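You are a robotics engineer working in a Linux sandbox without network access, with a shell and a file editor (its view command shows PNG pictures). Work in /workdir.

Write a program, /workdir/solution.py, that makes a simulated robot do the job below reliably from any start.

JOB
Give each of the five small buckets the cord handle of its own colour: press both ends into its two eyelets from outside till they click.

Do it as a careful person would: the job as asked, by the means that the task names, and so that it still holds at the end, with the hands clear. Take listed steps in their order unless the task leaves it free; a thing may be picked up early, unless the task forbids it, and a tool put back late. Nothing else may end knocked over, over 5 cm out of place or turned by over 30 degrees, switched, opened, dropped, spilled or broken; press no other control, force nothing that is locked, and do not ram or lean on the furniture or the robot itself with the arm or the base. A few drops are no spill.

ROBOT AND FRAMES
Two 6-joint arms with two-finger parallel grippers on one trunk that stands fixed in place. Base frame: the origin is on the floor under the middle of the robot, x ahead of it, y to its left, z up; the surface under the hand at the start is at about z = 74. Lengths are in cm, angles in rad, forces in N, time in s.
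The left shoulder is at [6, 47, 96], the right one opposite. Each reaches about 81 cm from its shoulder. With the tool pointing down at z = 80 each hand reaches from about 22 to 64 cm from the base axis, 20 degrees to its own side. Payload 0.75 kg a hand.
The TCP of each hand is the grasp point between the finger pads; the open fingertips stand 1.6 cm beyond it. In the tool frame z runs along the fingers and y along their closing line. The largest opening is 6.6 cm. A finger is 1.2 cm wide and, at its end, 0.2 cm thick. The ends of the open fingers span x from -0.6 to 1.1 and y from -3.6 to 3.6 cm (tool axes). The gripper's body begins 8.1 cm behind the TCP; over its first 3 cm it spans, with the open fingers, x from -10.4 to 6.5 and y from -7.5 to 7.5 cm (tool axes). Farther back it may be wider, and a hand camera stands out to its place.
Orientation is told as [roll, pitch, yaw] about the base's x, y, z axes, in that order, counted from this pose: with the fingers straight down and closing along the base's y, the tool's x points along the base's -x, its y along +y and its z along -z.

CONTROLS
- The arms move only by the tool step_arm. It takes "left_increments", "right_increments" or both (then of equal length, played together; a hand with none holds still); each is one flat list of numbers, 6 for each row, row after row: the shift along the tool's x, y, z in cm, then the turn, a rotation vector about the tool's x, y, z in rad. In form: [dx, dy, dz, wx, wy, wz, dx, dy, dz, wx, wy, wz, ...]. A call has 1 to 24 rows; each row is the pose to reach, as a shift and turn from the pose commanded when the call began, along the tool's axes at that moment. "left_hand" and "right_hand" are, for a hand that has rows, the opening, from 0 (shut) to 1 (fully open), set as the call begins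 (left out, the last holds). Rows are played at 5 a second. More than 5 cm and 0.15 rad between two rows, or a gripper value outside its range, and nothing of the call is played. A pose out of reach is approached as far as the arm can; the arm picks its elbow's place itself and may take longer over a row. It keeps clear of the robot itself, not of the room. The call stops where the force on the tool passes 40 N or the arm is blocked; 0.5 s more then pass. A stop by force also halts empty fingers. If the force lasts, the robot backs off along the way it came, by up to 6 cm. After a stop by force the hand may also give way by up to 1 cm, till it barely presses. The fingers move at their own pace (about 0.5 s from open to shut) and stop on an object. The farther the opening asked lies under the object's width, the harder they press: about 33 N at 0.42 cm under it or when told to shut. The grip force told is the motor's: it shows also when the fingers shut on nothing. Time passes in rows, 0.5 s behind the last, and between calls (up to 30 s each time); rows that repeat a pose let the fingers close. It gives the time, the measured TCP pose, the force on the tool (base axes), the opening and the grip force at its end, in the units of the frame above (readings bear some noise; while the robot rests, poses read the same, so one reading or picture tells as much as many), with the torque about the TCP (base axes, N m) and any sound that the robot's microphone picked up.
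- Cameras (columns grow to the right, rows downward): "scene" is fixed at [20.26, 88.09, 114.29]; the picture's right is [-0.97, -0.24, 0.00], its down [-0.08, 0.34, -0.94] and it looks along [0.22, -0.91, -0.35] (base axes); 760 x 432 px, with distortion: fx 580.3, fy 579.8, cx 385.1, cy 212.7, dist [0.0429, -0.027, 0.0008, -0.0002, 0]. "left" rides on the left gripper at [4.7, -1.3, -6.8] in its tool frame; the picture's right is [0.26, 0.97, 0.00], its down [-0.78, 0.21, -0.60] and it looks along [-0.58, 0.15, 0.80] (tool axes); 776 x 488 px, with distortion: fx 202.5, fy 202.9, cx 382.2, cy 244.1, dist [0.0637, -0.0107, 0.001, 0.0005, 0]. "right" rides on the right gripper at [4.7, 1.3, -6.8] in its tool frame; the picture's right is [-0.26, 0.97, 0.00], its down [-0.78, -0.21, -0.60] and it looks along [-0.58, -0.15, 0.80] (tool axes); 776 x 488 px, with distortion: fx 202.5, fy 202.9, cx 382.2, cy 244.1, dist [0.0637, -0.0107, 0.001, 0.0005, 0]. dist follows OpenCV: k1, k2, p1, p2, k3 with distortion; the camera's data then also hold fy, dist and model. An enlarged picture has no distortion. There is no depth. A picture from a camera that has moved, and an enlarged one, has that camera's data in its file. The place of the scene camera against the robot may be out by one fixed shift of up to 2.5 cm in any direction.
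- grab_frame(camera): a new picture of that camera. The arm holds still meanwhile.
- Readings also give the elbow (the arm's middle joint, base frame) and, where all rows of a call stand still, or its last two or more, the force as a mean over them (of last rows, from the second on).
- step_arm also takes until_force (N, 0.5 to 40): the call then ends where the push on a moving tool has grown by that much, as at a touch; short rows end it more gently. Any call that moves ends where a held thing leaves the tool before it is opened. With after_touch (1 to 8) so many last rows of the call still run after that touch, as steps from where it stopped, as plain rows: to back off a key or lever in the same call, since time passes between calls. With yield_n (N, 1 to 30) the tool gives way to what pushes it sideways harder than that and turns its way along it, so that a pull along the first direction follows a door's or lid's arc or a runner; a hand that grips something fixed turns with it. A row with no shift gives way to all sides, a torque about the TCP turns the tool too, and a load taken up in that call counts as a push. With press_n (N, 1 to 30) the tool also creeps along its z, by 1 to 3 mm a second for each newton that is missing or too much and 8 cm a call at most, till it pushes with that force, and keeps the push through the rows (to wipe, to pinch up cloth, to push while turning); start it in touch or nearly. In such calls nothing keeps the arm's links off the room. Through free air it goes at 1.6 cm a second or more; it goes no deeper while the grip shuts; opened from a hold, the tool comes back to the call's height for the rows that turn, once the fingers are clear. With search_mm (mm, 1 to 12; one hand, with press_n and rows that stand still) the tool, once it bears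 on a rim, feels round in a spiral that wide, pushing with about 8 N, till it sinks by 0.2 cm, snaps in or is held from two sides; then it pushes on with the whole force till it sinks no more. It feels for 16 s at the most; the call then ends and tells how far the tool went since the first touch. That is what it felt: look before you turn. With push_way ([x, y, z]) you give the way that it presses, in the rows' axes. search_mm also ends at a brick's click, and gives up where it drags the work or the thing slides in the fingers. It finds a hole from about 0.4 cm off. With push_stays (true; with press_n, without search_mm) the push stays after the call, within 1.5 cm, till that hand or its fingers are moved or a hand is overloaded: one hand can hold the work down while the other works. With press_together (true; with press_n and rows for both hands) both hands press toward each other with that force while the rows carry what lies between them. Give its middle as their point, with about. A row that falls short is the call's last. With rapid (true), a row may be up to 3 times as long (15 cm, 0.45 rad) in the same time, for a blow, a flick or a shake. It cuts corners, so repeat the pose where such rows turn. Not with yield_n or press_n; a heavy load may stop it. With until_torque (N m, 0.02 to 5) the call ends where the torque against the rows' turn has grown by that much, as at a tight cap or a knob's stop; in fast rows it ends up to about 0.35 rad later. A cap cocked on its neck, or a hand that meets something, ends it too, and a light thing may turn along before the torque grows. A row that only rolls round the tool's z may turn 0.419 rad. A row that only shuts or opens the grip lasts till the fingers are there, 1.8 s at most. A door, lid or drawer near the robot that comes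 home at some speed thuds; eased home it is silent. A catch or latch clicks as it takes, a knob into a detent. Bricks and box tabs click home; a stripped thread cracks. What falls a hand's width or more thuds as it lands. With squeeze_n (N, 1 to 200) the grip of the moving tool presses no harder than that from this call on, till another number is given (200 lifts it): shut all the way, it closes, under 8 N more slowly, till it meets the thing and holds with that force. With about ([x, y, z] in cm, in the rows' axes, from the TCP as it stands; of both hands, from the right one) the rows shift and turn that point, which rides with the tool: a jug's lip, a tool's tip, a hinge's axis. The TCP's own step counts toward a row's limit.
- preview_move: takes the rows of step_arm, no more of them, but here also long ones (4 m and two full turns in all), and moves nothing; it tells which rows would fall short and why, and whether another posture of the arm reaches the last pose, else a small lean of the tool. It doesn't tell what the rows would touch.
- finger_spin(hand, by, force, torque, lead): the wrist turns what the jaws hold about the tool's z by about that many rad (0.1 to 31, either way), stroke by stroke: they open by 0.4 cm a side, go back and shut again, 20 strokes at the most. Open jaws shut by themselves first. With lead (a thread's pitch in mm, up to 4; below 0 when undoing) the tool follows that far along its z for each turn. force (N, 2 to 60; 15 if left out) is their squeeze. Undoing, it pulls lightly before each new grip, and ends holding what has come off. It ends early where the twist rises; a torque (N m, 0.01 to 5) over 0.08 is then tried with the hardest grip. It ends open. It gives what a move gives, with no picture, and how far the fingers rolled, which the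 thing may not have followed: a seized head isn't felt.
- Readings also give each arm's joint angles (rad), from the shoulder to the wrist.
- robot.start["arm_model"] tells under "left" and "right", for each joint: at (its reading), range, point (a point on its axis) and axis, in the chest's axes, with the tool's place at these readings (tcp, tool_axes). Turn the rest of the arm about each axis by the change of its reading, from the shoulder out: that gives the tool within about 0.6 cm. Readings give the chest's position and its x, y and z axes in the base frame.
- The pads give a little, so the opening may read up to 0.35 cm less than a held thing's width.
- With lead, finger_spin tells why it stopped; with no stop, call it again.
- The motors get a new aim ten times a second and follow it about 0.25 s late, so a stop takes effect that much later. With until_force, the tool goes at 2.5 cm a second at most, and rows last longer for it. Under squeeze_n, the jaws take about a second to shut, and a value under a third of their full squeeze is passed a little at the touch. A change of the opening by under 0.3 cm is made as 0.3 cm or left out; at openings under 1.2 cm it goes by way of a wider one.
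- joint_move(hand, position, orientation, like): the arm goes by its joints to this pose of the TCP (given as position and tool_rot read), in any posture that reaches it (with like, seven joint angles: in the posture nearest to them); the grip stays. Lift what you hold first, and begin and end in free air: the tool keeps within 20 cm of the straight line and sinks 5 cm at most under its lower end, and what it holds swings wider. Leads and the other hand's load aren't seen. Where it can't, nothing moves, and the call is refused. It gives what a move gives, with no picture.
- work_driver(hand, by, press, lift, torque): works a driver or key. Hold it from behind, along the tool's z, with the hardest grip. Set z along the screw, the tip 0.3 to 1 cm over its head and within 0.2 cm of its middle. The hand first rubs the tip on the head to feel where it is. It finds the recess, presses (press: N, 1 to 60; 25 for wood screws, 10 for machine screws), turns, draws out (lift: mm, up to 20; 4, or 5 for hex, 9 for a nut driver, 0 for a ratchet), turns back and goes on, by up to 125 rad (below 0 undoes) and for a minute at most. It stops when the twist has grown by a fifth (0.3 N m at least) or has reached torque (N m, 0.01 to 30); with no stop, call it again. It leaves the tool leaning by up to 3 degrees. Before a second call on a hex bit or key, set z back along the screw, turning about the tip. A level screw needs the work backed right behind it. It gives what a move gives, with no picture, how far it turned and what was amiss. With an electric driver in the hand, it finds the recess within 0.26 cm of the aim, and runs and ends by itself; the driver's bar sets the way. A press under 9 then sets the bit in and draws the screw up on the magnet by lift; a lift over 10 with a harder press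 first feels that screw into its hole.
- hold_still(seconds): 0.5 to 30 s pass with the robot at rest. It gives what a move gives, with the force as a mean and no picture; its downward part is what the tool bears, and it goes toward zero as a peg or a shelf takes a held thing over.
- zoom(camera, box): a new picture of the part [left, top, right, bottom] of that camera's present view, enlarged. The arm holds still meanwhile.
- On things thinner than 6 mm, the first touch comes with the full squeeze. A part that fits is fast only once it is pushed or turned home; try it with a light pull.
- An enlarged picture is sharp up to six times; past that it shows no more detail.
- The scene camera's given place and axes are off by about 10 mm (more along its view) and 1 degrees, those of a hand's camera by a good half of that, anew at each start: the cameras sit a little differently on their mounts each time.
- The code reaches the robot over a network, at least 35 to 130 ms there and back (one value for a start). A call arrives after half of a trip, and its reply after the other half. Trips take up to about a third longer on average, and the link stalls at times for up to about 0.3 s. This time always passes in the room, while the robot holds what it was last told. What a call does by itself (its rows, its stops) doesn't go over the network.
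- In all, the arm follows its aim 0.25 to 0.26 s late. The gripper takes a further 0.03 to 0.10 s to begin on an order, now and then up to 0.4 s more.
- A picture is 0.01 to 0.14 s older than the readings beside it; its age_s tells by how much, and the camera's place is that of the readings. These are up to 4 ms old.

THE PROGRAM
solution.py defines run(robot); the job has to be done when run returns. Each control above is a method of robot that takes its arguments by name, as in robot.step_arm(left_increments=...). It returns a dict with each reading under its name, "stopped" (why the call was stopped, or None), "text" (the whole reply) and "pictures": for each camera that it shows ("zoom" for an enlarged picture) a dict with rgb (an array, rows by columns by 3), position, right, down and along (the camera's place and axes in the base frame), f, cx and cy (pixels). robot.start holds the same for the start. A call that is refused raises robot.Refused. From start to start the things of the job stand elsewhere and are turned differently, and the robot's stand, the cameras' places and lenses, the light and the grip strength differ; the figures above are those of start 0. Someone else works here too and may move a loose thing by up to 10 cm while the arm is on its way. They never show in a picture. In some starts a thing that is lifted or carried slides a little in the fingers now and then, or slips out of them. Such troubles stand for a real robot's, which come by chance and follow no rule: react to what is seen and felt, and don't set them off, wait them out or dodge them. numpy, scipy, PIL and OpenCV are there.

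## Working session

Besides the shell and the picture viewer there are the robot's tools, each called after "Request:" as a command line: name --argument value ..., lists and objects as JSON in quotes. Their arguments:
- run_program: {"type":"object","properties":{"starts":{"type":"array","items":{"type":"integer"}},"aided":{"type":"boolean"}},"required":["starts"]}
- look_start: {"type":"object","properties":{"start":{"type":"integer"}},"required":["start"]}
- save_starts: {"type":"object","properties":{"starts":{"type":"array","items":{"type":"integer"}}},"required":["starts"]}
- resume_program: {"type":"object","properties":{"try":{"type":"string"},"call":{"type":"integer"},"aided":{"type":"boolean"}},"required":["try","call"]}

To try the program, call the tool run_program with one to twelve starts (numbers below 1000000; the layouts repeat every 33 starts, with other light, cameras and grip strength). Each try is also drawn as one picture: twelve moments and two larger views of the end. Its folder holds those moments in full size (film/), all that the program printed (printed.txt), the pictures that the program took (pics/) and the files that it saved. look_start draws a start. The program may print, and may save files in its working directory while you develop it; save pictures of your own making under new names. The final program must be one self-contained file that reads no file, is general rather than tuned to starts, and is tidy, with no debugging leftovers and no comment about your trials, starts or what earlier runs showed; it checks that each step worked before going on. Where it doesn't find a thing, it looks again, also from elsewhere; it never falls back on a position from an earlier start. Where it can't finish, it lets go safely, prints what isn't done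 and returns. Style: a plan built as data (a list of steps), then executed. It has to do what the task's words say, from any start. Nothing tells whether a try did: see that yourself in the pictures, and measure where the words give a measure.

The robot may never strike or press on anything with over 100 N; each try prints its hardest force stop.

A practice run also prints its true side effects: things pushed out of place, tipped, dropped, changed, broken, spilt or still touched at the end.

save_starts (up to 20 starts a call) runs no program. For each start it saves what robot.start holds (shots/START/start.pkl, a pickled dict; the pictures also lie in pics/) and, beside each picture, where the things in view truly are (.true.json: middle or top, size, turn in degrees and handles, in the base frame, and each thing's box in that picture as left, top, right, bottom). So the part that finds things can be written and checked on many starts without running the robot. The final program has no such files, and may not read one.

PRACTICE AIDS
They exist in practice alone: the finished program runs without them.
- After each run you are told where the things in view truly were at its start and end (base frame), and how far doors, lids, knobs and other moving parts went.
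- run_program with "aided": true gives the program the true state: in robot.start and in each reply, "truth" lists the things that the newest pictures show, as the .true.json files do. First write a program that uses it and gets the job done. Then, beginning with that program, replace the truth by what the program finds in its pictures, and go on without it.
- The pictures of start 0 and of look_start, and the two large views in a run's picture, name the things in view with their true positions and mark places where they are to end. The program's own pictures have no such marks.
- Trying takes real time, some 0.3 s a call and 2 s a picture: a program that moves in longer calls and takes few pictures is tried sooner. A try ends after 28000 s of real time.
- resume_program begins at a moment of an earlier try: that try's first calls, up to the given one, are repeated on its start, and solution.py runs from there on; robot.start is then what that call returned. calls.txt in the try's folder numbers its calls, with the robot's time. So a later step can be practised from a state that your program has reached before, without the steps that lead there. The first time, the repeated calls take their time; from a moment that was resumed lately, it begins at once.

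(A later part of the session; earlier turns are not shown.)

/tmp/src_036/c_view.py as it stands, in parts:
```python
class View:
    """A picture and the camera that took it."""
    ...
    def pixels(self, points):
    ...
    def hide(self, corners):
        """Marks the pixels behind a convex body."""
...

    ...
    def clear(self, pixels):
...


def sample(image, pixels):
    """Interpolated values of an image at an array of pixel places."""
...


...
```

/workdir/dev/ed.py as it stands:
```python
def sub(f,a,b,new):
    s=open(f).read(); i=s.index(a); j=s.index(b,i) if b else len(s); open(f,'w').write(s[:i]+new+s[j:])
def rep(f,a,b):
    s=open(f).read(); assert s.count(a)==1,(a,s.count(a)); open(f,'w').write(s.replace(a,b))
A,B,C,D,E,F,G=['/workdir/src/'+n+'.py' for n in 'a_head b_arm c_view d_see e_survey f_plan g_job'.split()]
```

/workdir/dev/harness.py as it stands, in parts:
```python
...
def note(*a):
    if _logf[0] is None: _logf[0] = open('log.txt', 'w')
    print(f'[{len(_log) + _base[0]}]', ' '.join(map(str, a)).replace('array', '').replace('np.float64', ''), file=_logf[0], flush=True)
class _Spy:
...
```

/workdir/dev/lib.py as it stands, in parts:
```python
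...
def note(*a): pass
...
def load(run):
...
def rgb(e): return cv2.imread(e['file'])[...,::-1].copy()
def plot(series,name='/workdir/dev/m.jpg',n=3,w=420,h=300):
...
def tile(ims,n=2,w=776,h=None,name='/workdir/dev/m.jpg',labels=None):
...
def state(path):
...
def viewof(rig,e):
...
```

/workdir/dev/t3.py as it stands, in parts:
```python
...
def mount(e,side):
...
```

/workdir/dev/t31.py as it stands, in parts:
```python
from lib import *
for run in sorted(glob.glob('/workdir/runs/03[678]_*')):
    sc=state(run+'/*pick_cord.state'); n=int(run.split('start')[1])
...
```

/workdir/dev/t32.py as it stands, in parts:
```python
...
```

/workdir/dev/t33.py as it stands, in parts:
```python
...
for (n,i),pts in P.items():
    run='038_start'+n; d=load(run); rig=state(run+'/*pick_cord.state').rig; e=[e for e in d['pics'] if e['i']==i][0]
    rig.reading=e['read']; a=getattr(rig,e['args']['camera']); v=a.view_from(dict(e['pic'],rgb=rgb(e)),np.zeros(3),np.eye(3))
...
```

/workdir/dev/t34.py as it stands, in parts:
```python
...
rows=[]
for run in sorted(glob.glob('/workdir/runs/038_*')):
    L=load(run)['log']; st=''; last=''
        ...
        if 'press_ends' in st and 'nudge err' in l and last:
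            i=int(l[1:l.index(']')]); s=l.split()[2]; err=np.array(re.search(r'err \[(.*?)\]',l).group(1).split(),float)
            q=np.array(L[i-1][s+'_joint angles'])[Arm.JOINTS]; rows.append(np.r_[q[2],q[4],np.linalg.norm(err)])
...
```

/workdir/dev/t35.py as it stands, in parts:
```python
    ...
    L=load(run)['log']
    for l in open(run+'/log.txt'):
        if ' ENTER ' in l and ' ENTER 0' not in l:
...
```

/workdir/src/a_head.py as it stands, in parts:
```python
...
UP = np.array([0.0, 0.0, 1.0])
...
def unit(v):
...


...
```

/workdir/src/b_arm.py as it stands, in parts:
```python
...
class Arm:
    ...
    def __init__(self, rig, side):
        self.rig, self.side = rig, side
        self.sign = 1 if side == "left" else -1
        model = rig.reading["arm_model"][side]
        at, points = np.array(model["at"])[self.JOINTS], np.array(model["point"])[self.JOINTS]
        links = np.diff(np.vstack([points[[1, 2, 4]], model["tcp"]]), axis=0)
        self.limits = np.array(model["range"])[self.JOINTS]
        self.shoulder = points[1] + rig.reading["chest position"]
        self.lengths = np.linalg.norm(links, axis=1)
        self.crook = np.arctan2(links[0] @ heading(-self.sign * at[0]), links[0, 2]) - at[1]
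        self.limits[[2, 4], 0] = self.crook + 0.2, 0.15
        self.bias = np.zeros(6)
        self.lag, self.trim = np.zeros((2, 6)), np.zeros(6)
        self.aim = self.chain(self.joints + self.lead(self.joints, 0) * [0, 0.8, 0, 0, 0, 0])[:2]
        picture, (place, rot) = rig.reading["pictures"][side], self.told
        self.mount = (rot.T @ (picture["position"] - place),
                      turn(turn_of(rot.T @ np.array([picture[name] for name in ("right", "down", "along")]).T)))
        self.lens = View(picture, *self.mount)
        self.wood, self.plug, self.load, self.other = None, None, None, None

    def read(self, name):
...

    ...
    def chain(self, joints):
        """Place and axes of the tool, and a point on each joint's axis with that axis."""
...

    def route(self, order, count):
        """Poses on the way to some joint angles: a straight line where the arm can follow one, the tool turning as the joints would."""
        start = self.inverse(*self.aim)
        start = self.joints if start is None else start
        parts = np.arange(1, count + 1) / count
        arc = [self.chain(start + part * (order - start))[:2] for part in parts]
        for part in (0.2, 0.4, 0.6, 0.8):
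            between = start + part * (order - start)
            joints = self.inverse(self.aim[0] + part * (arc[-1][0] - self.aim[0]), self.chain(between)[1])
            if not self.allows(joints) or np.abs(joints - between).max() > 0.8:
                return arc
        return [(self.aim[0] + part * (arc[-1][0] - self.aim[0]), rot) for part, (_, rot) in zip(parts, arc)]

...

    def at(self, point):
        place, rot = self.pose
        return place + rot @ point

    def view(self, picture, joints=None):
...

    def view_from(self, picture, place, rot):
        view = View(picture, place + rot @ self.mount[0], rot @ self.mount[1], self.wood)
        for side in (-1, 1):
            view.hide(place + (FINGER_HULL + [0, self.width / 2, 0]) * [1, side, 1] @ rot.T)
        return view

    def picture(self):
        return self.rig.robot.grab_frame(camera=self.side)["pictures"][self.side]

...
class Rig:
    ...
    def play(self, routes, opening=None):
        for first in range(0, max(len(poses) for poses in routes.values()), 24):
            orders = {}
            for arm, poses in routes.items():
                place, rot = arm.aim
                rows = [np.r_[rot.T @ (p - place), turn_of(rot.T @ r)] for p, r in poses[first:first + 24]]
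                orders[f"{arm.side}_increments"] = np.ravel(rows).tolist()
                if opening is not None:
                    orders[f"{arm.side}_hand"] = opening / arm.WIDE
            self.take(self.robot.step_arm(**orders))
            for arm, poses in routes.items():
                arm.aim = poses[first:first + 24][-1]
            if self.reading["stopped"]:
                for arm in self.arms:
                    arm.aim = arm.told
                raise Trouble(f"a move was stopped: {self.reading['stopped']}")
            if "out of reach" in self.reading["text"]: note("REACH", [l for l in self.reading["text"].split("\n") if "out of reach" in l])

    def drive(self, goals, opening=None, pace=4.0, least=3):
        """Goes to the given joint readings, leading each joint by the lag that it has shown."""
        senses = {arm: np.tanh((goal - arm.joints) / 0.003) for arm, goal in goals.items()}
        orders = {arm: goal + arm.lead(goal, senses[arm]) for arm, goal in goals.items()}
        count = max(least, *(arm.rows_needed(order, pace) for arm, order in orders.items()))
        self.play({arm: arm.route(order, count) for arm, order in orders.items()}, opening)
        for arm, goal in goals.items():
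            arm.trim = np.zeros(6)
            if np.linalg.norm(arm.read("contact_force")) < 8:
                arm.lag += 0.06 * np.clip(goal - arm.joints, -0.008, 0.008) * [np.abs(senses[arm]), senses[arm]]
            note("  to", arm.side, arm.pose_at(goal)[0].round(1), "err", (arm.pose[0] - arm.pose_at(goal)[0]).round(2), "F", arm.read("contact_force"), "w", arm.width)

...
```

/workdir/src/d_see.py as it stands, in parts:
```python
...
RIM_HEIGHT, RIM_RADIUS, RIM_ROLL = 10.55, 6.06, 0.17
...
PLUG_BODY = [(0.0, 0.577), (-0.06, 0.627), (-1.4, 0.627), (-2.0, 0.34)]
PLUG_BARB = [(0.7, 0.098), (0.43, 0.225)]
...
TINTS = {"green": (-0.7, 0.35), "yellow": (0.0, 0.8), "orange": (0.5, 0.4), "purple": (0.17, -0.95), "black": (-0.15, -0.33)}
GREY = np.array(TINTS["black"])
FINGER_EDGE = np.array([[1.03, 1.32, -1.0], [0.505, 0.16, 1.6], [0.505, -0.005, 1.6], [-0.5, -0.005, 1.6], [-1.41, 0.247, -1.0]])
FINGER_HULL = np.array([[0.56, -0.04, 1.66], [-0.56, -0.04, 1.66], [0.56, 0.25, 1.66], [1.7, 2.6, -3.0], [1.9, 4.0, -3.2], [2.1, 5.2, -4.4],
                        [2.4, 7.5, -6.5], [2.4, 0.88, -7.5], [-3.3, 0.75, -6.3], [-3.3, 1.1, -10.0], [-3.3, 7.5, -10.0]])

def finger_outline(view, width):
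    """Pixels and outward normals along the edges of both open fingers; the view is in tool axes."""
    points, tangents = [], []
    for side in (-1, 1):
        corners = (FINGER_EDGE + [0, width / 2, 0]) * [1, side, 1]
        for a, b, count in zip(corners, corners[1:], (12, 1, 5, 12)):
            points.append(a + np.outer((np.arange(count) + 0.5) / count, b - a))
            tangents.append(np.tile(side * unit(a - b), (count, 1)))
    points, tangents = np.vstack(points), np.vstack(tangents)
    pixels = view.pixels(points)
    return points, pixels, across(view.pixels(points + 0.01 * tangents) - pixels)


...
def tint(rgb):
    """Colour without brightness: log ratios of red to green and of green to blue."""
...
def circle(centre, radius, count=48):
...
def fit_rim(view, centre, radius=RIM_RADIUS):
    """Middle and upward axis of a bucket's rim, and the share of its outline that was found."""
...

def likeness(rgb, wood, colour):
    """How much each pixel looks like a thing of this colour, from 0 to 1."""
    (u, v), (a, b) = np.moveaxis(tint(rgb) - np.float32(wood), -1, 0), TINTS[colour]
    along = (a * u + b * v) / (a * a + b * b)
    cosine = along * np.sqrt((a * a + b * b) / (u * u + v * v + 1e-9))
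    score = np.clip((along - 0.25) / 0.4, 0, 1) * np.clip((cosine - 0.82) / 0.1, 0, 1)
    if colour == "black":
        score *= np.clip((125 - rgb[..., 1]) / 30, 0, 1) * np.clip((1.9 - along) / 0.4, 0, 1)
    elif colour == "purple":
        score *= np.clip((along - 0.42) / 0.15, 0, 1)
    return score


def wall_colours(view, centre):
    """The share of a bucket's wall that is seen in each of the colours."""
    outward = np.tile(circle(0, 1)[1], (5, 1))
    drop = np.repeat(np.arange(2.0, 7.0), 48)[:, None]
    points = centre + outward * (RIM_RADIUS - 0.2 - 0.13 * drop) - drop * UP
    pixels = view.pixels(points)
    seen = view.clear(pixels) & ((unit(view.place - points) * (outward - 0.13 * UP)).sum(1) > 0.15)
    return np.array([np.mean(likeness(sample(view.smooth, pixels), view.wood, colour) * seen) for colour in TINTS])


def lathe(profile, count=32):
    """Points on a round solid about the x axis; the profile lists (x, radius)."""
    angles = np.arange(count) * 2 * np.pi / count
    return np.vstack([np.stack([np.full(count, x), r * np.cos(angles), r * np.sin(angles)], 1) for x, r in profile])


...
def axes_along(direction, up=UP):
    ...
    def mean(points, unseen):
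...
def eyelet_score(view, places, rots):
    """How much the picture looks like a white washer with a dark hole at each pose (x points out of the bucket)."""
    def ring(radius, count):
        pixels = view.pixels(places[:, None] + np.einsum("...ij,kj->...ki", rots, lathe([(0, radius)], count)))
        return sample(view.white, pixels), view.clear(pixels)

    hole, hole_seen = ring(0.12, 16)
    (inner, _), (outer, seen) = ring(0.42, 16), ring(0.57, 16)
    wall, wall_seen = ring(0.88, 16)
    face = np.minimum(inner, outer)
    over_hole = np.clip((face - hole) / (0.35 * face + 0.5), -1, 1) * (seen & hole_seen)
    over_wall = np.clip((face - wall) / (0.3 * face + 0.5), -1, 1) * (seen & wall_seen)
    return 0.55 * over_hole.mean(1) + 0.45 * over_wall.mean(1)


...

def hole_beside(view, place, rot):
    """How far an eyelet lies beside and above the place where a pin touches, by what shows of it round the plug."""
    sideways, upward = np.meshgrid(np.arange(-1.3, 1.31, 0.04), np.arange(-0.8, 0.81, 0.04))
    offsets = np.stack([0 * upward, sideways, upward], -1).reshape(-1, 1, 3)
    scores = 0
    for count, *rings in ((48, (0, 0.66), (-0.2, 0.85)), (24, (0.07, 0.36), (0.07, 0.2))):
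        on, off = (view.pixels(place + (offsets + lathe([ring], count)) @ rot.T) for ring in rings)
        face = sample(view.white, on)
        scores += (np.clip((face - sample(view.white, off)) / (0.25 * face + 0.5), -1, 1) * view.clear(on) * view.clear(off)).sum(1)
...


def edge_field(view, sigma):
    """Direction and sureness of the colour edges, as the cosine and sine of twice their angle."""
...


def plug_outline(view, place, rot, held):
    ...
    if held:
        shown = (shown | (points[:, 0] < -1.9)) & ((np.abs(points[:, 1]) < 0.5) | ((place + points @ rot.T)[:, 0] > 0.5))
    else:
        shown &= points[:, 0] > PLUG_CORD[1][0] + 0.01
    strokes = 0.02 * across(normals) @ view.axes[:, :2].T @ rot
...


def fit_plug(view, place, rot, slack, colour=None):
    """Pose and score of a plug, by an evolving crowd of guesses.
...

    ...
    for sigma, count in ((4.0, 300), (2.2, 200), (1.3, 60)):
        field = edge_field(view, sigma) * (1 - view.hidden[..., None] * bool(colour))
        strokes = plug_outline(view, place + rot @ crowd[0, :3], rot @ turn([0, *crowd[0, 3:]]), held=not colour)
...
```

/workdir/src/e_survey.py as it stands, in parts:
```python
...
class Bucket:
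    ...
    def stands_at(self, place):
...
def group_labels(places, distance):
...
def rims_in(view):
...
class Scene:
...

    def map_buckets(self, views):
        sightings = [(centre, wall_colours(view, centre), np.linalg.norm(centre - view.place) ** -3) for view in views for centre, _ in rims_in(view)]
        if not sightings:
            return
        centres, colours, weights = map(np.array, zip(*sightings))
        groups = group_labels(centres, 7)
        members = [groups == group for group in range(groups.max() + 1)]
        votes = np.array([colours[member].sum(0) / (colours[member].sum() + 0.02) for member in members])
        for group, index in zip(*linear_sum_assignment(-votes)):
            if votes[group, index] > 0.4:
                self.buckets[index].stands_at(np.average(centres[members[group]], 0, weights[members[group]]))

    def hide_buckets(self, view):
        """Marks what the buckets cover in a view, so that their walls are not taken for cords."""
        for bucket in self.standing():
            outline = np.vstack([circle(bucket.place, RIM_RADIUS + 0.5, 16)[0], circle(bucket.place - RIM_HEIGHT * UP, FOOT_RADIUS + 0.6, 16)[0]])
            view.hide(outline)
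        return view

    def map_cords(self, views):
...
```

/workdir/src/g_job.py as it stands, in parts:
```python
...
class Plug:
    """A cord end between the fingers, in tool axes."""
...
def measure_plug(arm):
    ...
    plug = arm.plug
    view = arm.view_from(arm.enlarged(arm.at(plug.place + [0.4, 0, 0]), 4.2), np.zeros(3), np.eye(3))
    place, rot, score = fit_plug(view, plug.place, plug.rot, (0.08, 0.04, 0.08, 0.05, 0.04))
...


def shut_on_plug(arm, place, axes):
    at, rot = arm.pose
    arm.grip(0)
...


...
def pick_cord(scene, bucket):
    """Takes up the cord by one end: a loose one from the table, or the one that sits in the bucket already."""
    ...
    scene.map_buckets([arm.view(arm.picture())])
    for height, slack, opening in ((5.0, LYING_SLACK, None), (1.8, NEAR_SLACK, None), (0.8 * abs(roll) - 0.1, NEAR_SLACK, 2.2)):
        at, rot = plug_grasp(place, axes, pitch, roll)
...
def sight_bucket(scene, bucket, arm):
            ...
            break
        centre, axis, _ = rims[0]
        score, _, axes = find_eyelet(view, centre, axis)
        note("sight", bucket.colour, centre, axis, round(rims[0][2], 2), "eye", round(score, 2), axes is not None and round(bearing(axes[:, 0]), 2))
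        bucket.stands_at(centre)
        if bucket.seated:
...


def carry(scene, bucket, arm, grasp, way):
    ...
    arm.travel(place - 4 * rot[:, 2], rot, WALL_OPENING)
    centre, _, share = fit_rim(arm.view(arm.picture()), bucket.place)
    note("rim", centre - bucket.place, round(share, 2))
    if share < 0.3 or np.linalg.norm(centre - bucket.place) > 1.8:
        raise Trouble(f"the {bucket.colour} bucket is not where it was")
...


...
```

```bash
cd /workdir/dev; cat > t36.py <<'EOF'
from lib import *
import re
S={c:[] for c in TINTS}; W=[]
for run in sorted(glob.glob('/workdir/runs/03[678]_*')):
    d=load(run); L=d['log']; rig=state(run+'/*pick_cord.state').rig; st=''; k=0
    for l in open(run+'/log.txt'):
        w=l.split()
        if 'STATE' in l: st=w[2]; k=0
        if len(w)>2 and w[1]=='plug' and 'pick_cord' in st and k==0 and float(w[2])>.5:
            k=1; i=int(w[0][1:-1]); p,a=[np.array(x.split(),float) for x in re.findall(r'\[(.*?)\]',l)[1:3]]
            v,arm=viewof(rig,L[i-1]); pts=p+lathe([(-0.3, 0.35), (-0.8, 0.35), (-1.4, 0.35)], 12)@axes_along(a).T
            c=np.median(sample(v.smooth,v.pixels(pts)),0); S[st.split('_')[0]].append((run[-3:],arm.side[0],(tint(c)-arm.wood).round(2),c.round(),arm.wood.round(2)))
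        if len(w)>2 and w[1]=='sight':
            i=int(w[0][1:-1]); v,arm=viewof(rig,L[i-1]); p=np.array(re.findall(r'\[(.*?)\]',l)[1].split(),float); c=wall_colours(v,p); j=list(TINTS).index(w[2])
            W.append((c[j]/c.sum(),run[-3:],i,w[2],c))
for c in ('purple','black'):
    print(c)
    for s in S[c]: print('  ',*s)
for c in ('green','yellow','orange'): T=np.array([s[2] for s in S[c]]); print(c,T.min(0),T.max(0),np.arctan2(T[:,1],T[:,0]).min(),np.arctan2(T[:,1],T[:,0]).max())
for w in sorted(W,key=lambda w:w[0])[:8]: print(*w)
EOF
OMP_NUM_THREADS=1 python3 t36.py
```

```text
purple
   100 l [ 0.21 -1.02] [ 69.  47. 105.] [0.1  0.32]
   103 l [ 0.2  -1.02] [66. 39. 81.] [0.22 0.43]
   105 l [ 0.2  -0.89] [71. 42. 73.] [0.23 0.44]
   t99 r [ 0.19 -1.04] [ 80.  49. 105.] [0.21 0.39]
   132 r [ 0.18 -1.01] [ 84.  55. 116.] [0.18 0.37]
   132 l [ 0.13 -0.9 ] [73. 51. 94.] [0.18 0.37]
   133 l [ 0.19 -0.87] [45. 26. 51.] [0.21 0.38]
   134 l [ 0.19 -0.9 ] [ 97.  69. 137.] [0.11 0.29]
   135 l [ 0.18 -0.9 ] [104.  69. 131.] [0.18 0.33]
   136 l [ 0.19 -1.  ] [ 82.  53. 115.] [0.17 0.33]
   139 l [ 0.21 -1.03] [ 96.  63. 132.] [0.16 0.37]
   141 r [ 0.19 -1.05] [116.  75. 154.] [0.2 0.4]
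   142 l [ 0.19 -1.03] [ 87.  56. 123.] [0.18 0.35]
black
   100 r [-0.15 -0.38] [47. 47. 47.] [0.16 0.37]
   103 r [-0.13 -0.38] [45. 38. 34.] [0.26 0.45]
   103 r [-0.14 -0.35] [42. 36. 31.] [0.26 0.45]
   104 r [-0.14 -0.37] [53. 50. 50.] [0.17 0.37]
   105 r [-0.14 -0.38] [63. 59. 57.] [0.19 0.41]
   106 r [-0.16 -0.39] [43. 42. 44.] [0.17 0.36]
   t99 r [-0.16 -0.38] [47. 44. 43.] [0.21 0.39]
   t99 r [-0.16 -0.37] [51. 48. 47.] [0.21 0.39]
   132 r [-0.15 -0.38] [45. 43. 44.] [0.18 0.37]
   133 r [-0.15 -0.38] [36. 35. 36.] [0.16 0.36]
   134 r [-0.14 -0.37] [69. 69. 74.] [0.14 0.31]
   135 r [-0.13 -0.35] [54. 50. 52.] [0.19 0.32]
   136 r [-0.15 -0.37] [64. 59. 61.] [0.22 0.34]
   137 r [-0.14 -0.37] [45. 46. 46.] [0.13 0.36]
   139 r [-0.14 -0.38] [47. 50. 52.] [0.09 0.35]
   141 r [-0.15 -0.36] [55. 52. 50.] [0.2 0.4]
   142 r [-0.13 -0.39] [36. 34. 36.] [0.17 0.36]
green [-0.79  0.28] [-0.59  0.4 ] 2.6728947 2.728464
yellow [-0.07  0.77] [0.04 1.02] 1.518895 1.6459235
orange [0.47 0.28] [0.54 0.62] 0.4939414 0.90198416
0.0 134 169 black [0.    0.    0.002 0.    0.   ]
0.0 135 286 black [0.    0.114 0.002 0.    0.   ]
0.0 135 314 black [0.    0.    0.003 0.    0.   ]
0.085958 141 172 black [0.    0.    0.002 0.    0.   ]
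0.38685966 141 377 black [0.    0.    0.001 0.    0.001]
0.4267615 100 507 black [0.    0.    0.005 0.    0.004]
0.4461112 141 391 black [0.    0.    0.003 0.    0.002]
0.4510341 141 300 black [0.    0.    0.003 0.    0.002]
```

```bash
cd /workdir/dev; cat > t37.py <<'EOF'
from lib import *
from multiprocessing import Pool
def wall(view,centre):
    outward = np.tile(circle(0, 1)[1], (5, 1))
    drop = np.repeat(np.arange(2.0, 7.0), 48)[:, None]
    points = centre + outward * (RIM_RADIUS - 0.2 - 0.13 * drop) - drop * UP
    pixels = view.pixels(points)
    seen = view.clear(pixels) & ((unit(view.place - points) * (outward - 0.13 * UP)).sum(1) > 0.15)
    return seen.mean(), np.median(tint(sample(view.smooth, pixels[seen])),0)-view.wood if seen.any() else np.zeros(2)
def one(run):
    cv2.setNumThreads(1); import re
    d=load(run); L=d['log']; sc=state(run+'/*pick_cord.state'); rig=sc.rig; out=[]
    for e in d['pics'][:16]:
        v,a=viewof(rig,e)
        for k,b in enumerate(sc.buckets):
            if unit(v.place-b.place)[2]>.3 and v.clear(v.pixels(circle(b.place,6)[0])).mean()>.6: out.append((k,0,*wall(v,b.place)))
    for l in open(run+'/log.txt'):
        w=l.split()
        if len(w)>2 and w[1]=='sight':
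            i=int(w[0][1:-1]); v,arm=viewof(rig,L[i-1]); p=np.array(re.findall(r'\[(.*?)\]',l)[1].split(),float); out.append((list(TINTS).index(w[2]),1,*wall(v,p)))
    return out
with Pool(2) as p: R=sum(p.map(one,sorted(glob.glob('/workdir/runs/03[68]_*'))),[])
plot([(f'{t} {lo}',[([r[3][0] for r in R if r[0]==k and r[1]==t and lo<r[2]<=hi],[r[3][1] for r in R if r[0]==k and r[1]==t and lo<r[2]<=hi]) for k in range(5)]) for t,lo,hi in ((0,0,.1),(0,.1,1),(1,0,1))],w=560,h=500)
for k,c in enumerate(TINTS): T=np.array([r[3] for r in R if r[0]==k and r[2]>.1]); print(c,np.median(T,0),np.percentile(T,[3,97],axis=0).T.ravel())
EOF
OMP_NUM_THREADS=1 python3 t37.py
```

```text
green [-0.364  0.394] [-0.439 -0.239  0.239  0.468]
yellow [0.042 0.734] [-0.094  0.095 -0.266  0.961]
orange [0.592 0.253] [-0.091  0.678 -0.274  0.36 ]
purple [ 0.188 -0.695] [ 0.116  0.25  -0.881 -0.45 ]
black [-0.003 -0.163] [-0.117  0.036 -0.295 -0.034]
```

View /workdir/dev/m.jpg

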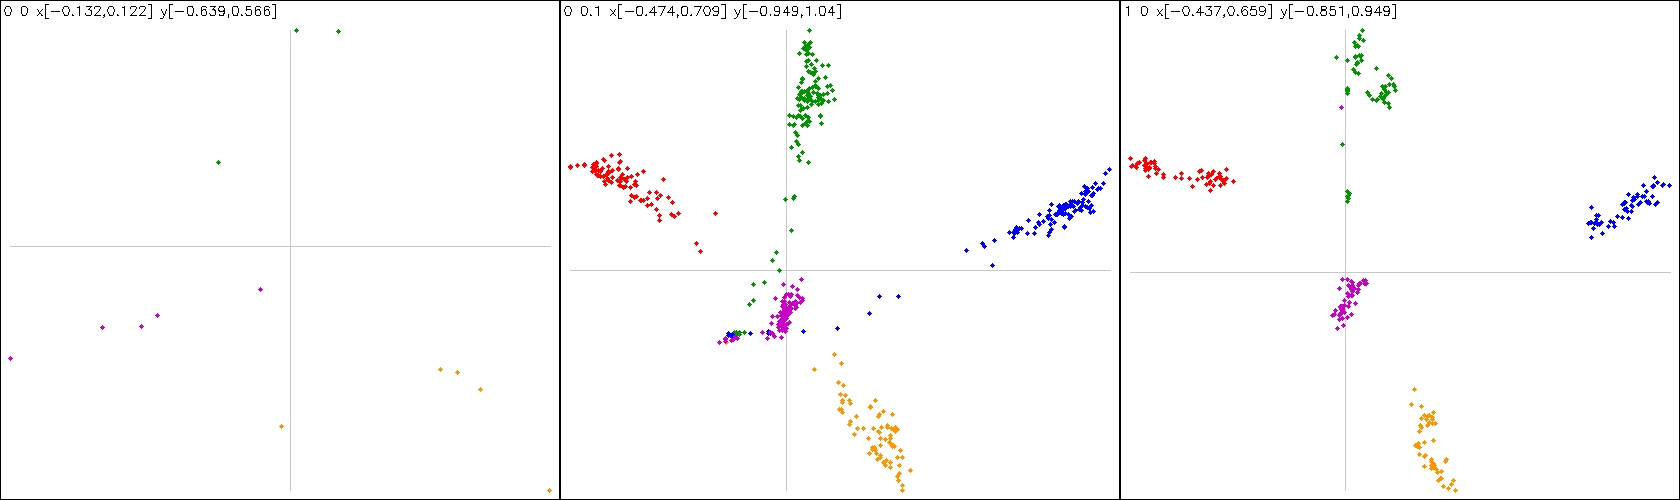

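```bash
cd /workdir/dev; cp -r ../src /tmp/src_038; cat > _e.py <<'EOF'
from ed import *
# finger hull
sub(D,'FINGER_HULL =','def finger_outline','''FINGER_HULLS = (np.array([[0.54, -0.02, 1.64], [-0.54, -0.02, 1.64], [0.54, 0.25, 1.64], [1.7, 2.6, -3.0], [1.9, 4.0, -3.2],
                          [2.1, 5.2, -4.4], [1.76, 0.66, -4.6], [-3.3, 0.75, -6.3], [-3.3, 5.2, -6.3]]),
                np.array([[2.28, 0.64, -4.55], [2.72, 0.89, -6.5], [2.28, 5.2, -4.5], [2.72, 7.5, -6.5],
                          [-3.3, 0.75, -6.3], [-3.3, 1.1, -10.0], [-3.3, 7.5, -10.0]]))


''')
rep(D,'GREY = np.array(TINTS["black"])','''GREY = np.array(TINTS["black"])
WALL_TINTS = [(-0.36, 0.38), (0.03, 0.5), (0.55, 0.22), (0.19, -0.68), (0.0, -0.15)]''')
sub(B,'    def view_from(','    def picture(','''    def view_from(self, picture, place, rot, fingers=(-1, 1)):
        view = View(picture, place + rot @ self.mount[0], rot @ self.mount[1], self.wood)
        for side, hull in product(fingers, FINGER_HULLS):
            view.hide(place + (hull + [0, self.width / 2, 0]) * [1, side, 1] @ rot.T)
        return view

''')
# colours
sub(D,'def likeness(','def lathe(','''def likeness(rgb, wood, colour):
    """How much each pixel looks like a cord of this colour, from 0 to 1."""
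    (u, v), (a, b) = np.moveaxis(tint(rgb) - np.float32(wood), -1, 0), TINTS[colour]
    along = (a * u + b * v) / (a * a + b * b)
    cosine = along * np.sqrt((a * a + b * b) / (u * u + v * v + 1e-9))
    score = np.clip((along - 0.25) / 0.4, 0, 1) * np.clip((cosine - 0.82) / 0.1, 0, 1)
    if colour == "black":
        score *= np.clip((125 - rgb[..., 1]) / 30, 0, 1) * np.clip((1.9 - along) / 0.4, 0, 1) * np.clip(-u / 0.05, 0, 1)
    elif colour == "purple":
        score *= np.clip((along - 0.42) / 0.15, 0, 1)
    return score


def wall_colours(view, centre):
    """The share of a bucket's wall that is seen in each of the colours; the grey inside of another bucket does not count."""
    outward = np.tile(circle(0, 1)[1], (5, 1))
    drop = np.repeat(np.arange(2.0, 7.0), 48)[:, None]
    points = centre + outward * (RIM_RADIUS - 0.2 - 0.13 * drop) - drop * UP
    pixels = view.pixels(points)
    seen = view.clear(pixels) & ((unit(view.place - points) * (outward - 0.13 * UP)).sum(1) > 0.15)
    nearest = cdist(tint(sample(view.smooth, pixels)) - view.wood, WALL_TINTS + [GREY]).argmin(1)
    return np.bincount(nearest[seen], minlength=6)[:5] / len(points)


''')
sub(E,'    def map_buckets(','    def hide_buckets','''    def map_buckets(self, views):
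        """Renews the buckets' places. A rim is told by the colour under it and by which bucket stood there."""
        sightings = [(centre, wall_colours(view, centre), np.linalg.norm(centre - view.place) ** -3) for view in views for centre, _ in rims_in(view)]
        if not sightings:
            return
        centres, colours, weights = map(np.array, zip(*sightings))
        groups = group_labels(centres, 7)
        members = [groups == group for group in range(groups.max() + 1)]
        places = np.array([np.average(centres[member], 0, weights[member]) for member in members])
        votes = np.array([colours[member].sum(0) / (colours[member].sum() + 0.04) for member in members])
        for vote, bucket in zip(votes.T, self.buckets):
            if bucket.place is not None:
                moved = np.linalg.norm(places - bucket.place, axis=1)
                vote += (1.0 * (moved < 3.5) - 0.6 * (moved > 13)) / np.sqrt([member.sum() for member in members])
        for group, index in zip(*linear_sum_assignment(-np.maximum(votes, 0.35))):
            if votes[group, index] > 0.35:
                self.buckets[index].stands_at(places[group])

''')
# held plug behind the near finger
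rep(D,'''        shown = (shown | (points[:, 0] < -1.9)) & ((np.abs(points[:, 1]) < 0.5) | ((place + points @ rot.T)[:, 0] > 0.5))
''','''        shown = (shown | (points[:, 0] < -1.9)) & ((np.abs(points[:, 1]) < 0.5) | ((place + points @ rot.T)[:, 0] > 0.5))
        shown &= sample(view.hidden, pixels) < 0.5
''')
rep(D,'(1 - view.hidden[..., None] * bool(colour))','(1 - view.hidden[..., None])')
rep(G,'4.2), np.zeros(3), np.eye(3))','4.2), np.zeros(3), np.eye(3), [-arm.sign])')
# eyelet score by visible part
rep(D,'''    return 0.55 * over_hole.mean(1) + 0.45 * over_wall.mean(1)''','''    return (0.55 * over_hole.mean(1) + 0.45 * over_wall.mean(1)) / (0.5 + 0.5 * (seen & wall_seen).mean(1))''')
sub(D,'def hole_beside(','def edge_field','''def find_washer(view, place, rot, reach):
    """How far an eyelet lies from the place where a plug touches, and how surely, by what shows of it round the plug."""
    sideways, upward = np.meshgrid(np.arange(-reach, reach + 0.01, 0.04), np.arange(-0.6 * reach, 0.6 * reach + 0.01, 0.04))
    offsets = np.stack([0 * upward, sideways, upward], -1).reshape(-1, 1, 3)
    scores = 0
    for count, *rings in ((48, (0, 0.66), (-0.2, 0.85)), (24, (0.07, 0.36), (0.07, 0.2))):
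        on, off = (view.pixels(place + (offsets + lathe([ring], count)) @ rot.T) for ring in rings)
        face = sample(view.white, on)
        scores += (np.clip((face - sample(view.white, off)) / (0.25 * face + 0.5), -1, 1) * view.clear(on) * view.clear(off)).sum(1)
    note("washer", np.average(offsets[:, 0, 1:], 0, np.maximum(scores - scores.max() + 1.5, 0)), scores.max())
    return np.linalg.norm(np.average(offsets[:, 0], 0, np.maximum(scores - scores.max() + 1.5, 0))), scores.max()


''')
# resync after a stop
rep(B,'self.lag, self.trim = np.zeros((2, 6)), np.zeros(6)','self.lag, self.trim, self.adrift = np.zeros((2, 6)), np.zeros(6), []')
rep(B,'''                    arm.aim = arm.told
''','''                    arm.aim, arm.adrift = arm.told, [0.3, 0.5, 1.0]
''')
rep(B,'''            if np.linalg.norm(arm.read("contact_force")) < 8:
                arm.lag += 0.06 * np.clip(goal - arm.joints, -0.008, 0.008) * [np.abs(senses[arm]), senses[arm]]
''','''            if np.linalg.norm(arm.read("contact_force")) < 8:
                arm.learn(orders[arm], goal - arm.joints, senses[arm])
''')
rep(B,'''    def route(self''','''    def learn(self, order, short, sense):
        """Takes in how far the joints fell short in free air. After a stop, that tells where the order really stands."""
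        if self.adrift:
            self.aim = self.chain(order - self.adrift.pop() * short)[:2]
        else:
            self.lag += 0.06 * np.clip(short, -0.008, 0.008) * [np.abs(sense), sense]

    def route(self''')
rep(B,'''    def at(self, point):''','''    def unload(self):
        """Lifts the hand just enough that it does not bear on the table."""
        push = self.read("contact_force")[2]
        if push > 5:
            self.rig.play({self: [(self.aim[0] + 0.02 * (push - 2) * UP, self.aim[1])] * 2})

    def at(self, point):''')
rep(G,'''    shut_on_plug(arm, place, axes)
    arm.plug.seated''','''    arm.unload()
    shut_on_plug(arm, place, axes)
    arm.plug.seated''')
rep(G,'0.8 * abs(roll) - 0.1, NEAR','0.8 * abs(roll) - 0.03, NEAR')
# rim check and colour check
rep(G,'''    centre, _, share = fit_rim(arm.view(arm.picture()), bucket.place)
    note("rim", centre - bucket.place, round(share, 2))
    if share < 0.3 or''','''    view = arm.view(arm.picture())
    centre, _, share = fit_rim(view, bucket.place)
    note("rim", centre - bucket.place, round(share, 2), view.clear(view.pixels(circle(centre, RIM_RADIUS)[0])).mean())
    if share < 0.5 * view.clear(view.pixels(circle(centre, RIM_RADIUS)[0])).mean() or''')
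rep(G,'''        centre, axis, _ = rims[0]
''','''        centre, axis, _ = rims[0]
        if scene.buckets[wall_colours(view, centre).argmax()] is not bucket:
            break
''')
EOF
python3 _e.py; cat > t38.py <<'EOF'
from lib import *
import re
from multiprocessing import Pool
def vecs(l): return [np.array(x.split(),float) for x in re.findall(r'\[(.*?)\]',l)[1:]]
def one(run):
    cv2.setNumThreads(1); out=[]
    d=load(run); L=d['log']; rig=state(run+'/*pick_cord.state').rig; lines=open(run+'/log.txt').readlines(); W=[]; nh=0
    for k,l in enumerate(lines):
        w=l.split()
        if len(w)<3 or not w[0][1:-1].isdigit(): continue
        i=int(w[0][1:-1])
        if w[1]=='held':
            a=getattr(rig,w[2]); p,x=vecs(l)[:2]; a.plug=Plug(p,axes_along(x,-UP))
            if abs(a.mount[0][1])>1.8 and nh<7 or nh<0:
                nh+=1; e=L[i-1]; rig.reading=e['read']; v=a.view_from(dict(e['pic'],rgb=rgb(e)),np.zeros(3),np.eye(3),[-a.sign])
                f=fit_plug(v,a.plug.place,a.plug.rot,(0.12, 0.04, 0.12, 0.05, 0.04)); out.append(f'{run[-3:]} {i} held {p.round(2)} {x[2]:.2f} {w[-3]} -> {f[0].round(2)} {f[1][2,0]:.2f} {f[2]:.2f}')
        if w[1]=='FAST':
            r=[]
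            for e in L[i-2:i]:
                v,a=viewof(rig,e); at,rot=a.pose; v.hide(at + (a.plug.place + 1.06 * lathe(PLUG_BODY + PLUG_BARB, 12) @ a.plug.rot.T) @ rot.T)
                r.append(np.round(find_washer(v,a.at(a.plug.place),axes_along(-rot@a.plug.rot[:,0]),0.3),2))
            out.append(f'{run[-3:]} {i} FAST {w[2]} {r[0]} {r[1]}')
        if w[1]=='sight':
            v,arm=viewof(rig,L[i-1]); c=wall_colours(v,vecs(l)[0]); W.append((round(c[list(TINTS).index(w[2])]/c.sum(),2),i))
    return out+[f'{run[-3:]} walls {sorted(W)[:3]}']
with Pool(2) as p: R=sum(p.map(one,sorted(glob.glob('/workdir/runs/038_*'))),[])
print('\n'.join(R).replace('np.float64',''))
EOF
OMP_NUM_THREADS=1 python3 t38.py;  OMP_NUM_THREADS=1 python3 t32.py
```

```text
132 159 FAST left [ 0.1 12.3] [0.15 2.86]
132 448 FAST left [ 0.1  14.77] [0.04 1.09]
132 615 FAST right [0.17 2.39] [ 0.12 12.93]
132 805 FAST left [ 0.1  15.28] [0.14 1.31]
132 walls [((0.82), 79), ((0.85), 65), ((0.87), 511)]
133 44 held [-1.2   0.01  1.4 ] 0.10 0.49 -> [-1.21  0.02  1.4 ] 0.10 0.53
133 82 held [-1.23  0.01  1.42] 0.09 0.59 -> [-1.25  0.    1.44] 0.09 0.69
133 98 held [-1.12  0.    1.08] 0.23 0.6 -> [-1.09  0.01  1.05] 0.24 0.64
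133 101 held [-1.17 -0.    1.13] 0.22 0.51 -> [-1.16 -0.    1.13] 0.23 0.54
133 201 held [-1.17  0.02  1.14] 0.22 0.53 -> [-1.17  0.02  1.14] 0.22 0.57
133 301 held [-1.17  0.03  1.18] 0.23 0.5 -> [-1.19 -0.03  1.19] 0.22 0.54
133 401 held [-1.19  0.02  1.2 ] 0.22 0.47 -> [-1.19  0.    1.2 ] 0.22 0.52
133 walls [((0.9), 65), ((0.9), 1012), ((0.91), 51)]
134 233 FAST right [0.13 0.53] [ 0.07 12.76]
134 593 FAST right [0.05 0.29] [ 0.11 13.28]
134 walls [((0.84), 297), ((0.85), 311), ((0.87), 420)]
135 389 FAST right [0.17 3.97] [ 0.1  14.66]
135 walls [((0.03), 286), ((0.85), 656), ((0.86), 251)]
136 144 FAST left [0.17 7.87] [0.1  0.47]
136 519 FAST left [ 0.15 12.4 ] [0.09 4.07]
136 710 FAST left [ 0.08 13.94] [0.06 1.39]
136 walls [((0.86), 206), ((0.89), 70), ((0.9), 220)]
137 44 held [-1.09 -0.01  1.08] 0.17 0.52 -> [-1.08 -0.01  1.07] 0.17 0.58
137 80 held [-1.13  0.    1.1 ] 0.16 0.58 -> [-1.16 -0.01  1.14] 0.15 0.62
137 99 held [-1.1  -0.02  1.09] 0.17 0.54 -> [-1.08 -0.01  1.07] 0.17 0.59
137 120 held [-1.12 -0.01  1.11] 0.16 0.49 -> [-1.11 -0.01  1.1 ] 0.17 0.53
137 138 FAST right [0.04 1.6 ] [ 0.13 12.56]
137 307 held [-0.95 -0.    1.14] 0.17 0.46 -> [-0.97  0.    1.15] 0.18 0.57
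137 345 held [-0.98 -0.01  1.17] 0.17 0.62 -> [-1.02 -0.03  1.21] 0.16 0.65
137 427 held [-1.03 -0.03  1.2 ] 0.15 0.56 -> [-1.04 -0.02  1.22] 0.16 0.60
137 447 FAST left [ 0.1  14.01] [0.06 2.62]
137 walls [((0.89), 51), ((0.92), 65), ((0.95), 204)]
138 44 held [-1.22 -0.02  1.33] 0.23 0.45 -> [-1.23 -0.03  1.33] 0.23 0.58
138 82 held [-1.27 -0.01  1.32] 0.20 0.39 -> [-1.27 -0.    1.33] 0.21 0.50
138 184 held [-1.28  0.    1.34] 0.20 0.39 -> [-1.28  0.    1.34] 0.20 0.52
138 284 held [-1.29 -0.    1.39] 0.20 0.4 -> [-1.29 -0.01  1.39] 0.20 0.53
138 384 held [-1.27  0.02  1.34] 0.20 0.42 -> [-1.26  0.01  1.33] 0.20 0.54
138 484 held [-1.28 -0.    1.37] 0.20 0.41 -> [-1.28 -0.    1.37] 0.20 0.52
138 584 held [-1.3  -0.    1.38] 0.18 0.43 -> [-1.29 -0.    1.37] 0.18 0.56
138 walls [((0.8), 893), ((0.81), 849), ((0.82), 813)]
139 828 FAST left [ 0.11 14.03] [0.13 1.62]
139 walls [((0.88), 771), ((0.89), 67), ((0.9), 172)]
140 80 held [-1.11 -0.01  1.01] 0.25 0.61 -> [-1.11  0.01  1.02] 0.25 0.72
140 83 held [-1.13 -0.03  1.06] 0.26 0.57 -> [-1.17  0.02  1.1 ] 0.25 0.70
140 183 held [-1.25 -0.02  1.25] 0.09 0.49 -> [-1.25 -0.01  1.26] 0.09 0.71
140 283 held [-1.26  0.01  1.25] 0.09 0.52 -> [-1.26  0.    1.25] 0.08 0.68
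140 383 held [-1.29  0.02  1.34] 0.03 0.4 -> [-1.35 -0.02  1.41] 0.01 0.62
140 399 held [-1.15 -0.01  1.15] 0.21 0.51 -> [-1.15 -0.01  1.15] 0.21 0.63
140 402 held [-1.14 -0.02  1.18] 0.22 0.48 -> [-1.13 -0.02  1.17] 0.22 0.59
140 walls [((0.9), 66), ((0.98), 52)]
141 782 FAST left [ 0.14 11.75] [0.02 0.74]
141 walls [((0.85), 493), ((0.86), 65), ((0.88), 566)]
142 112 FAST right [0.03 0.89] [ 0.15 12.11]
142 walls [((0.67), 243), ((0.79), 257), ((0.87), 630)]
```

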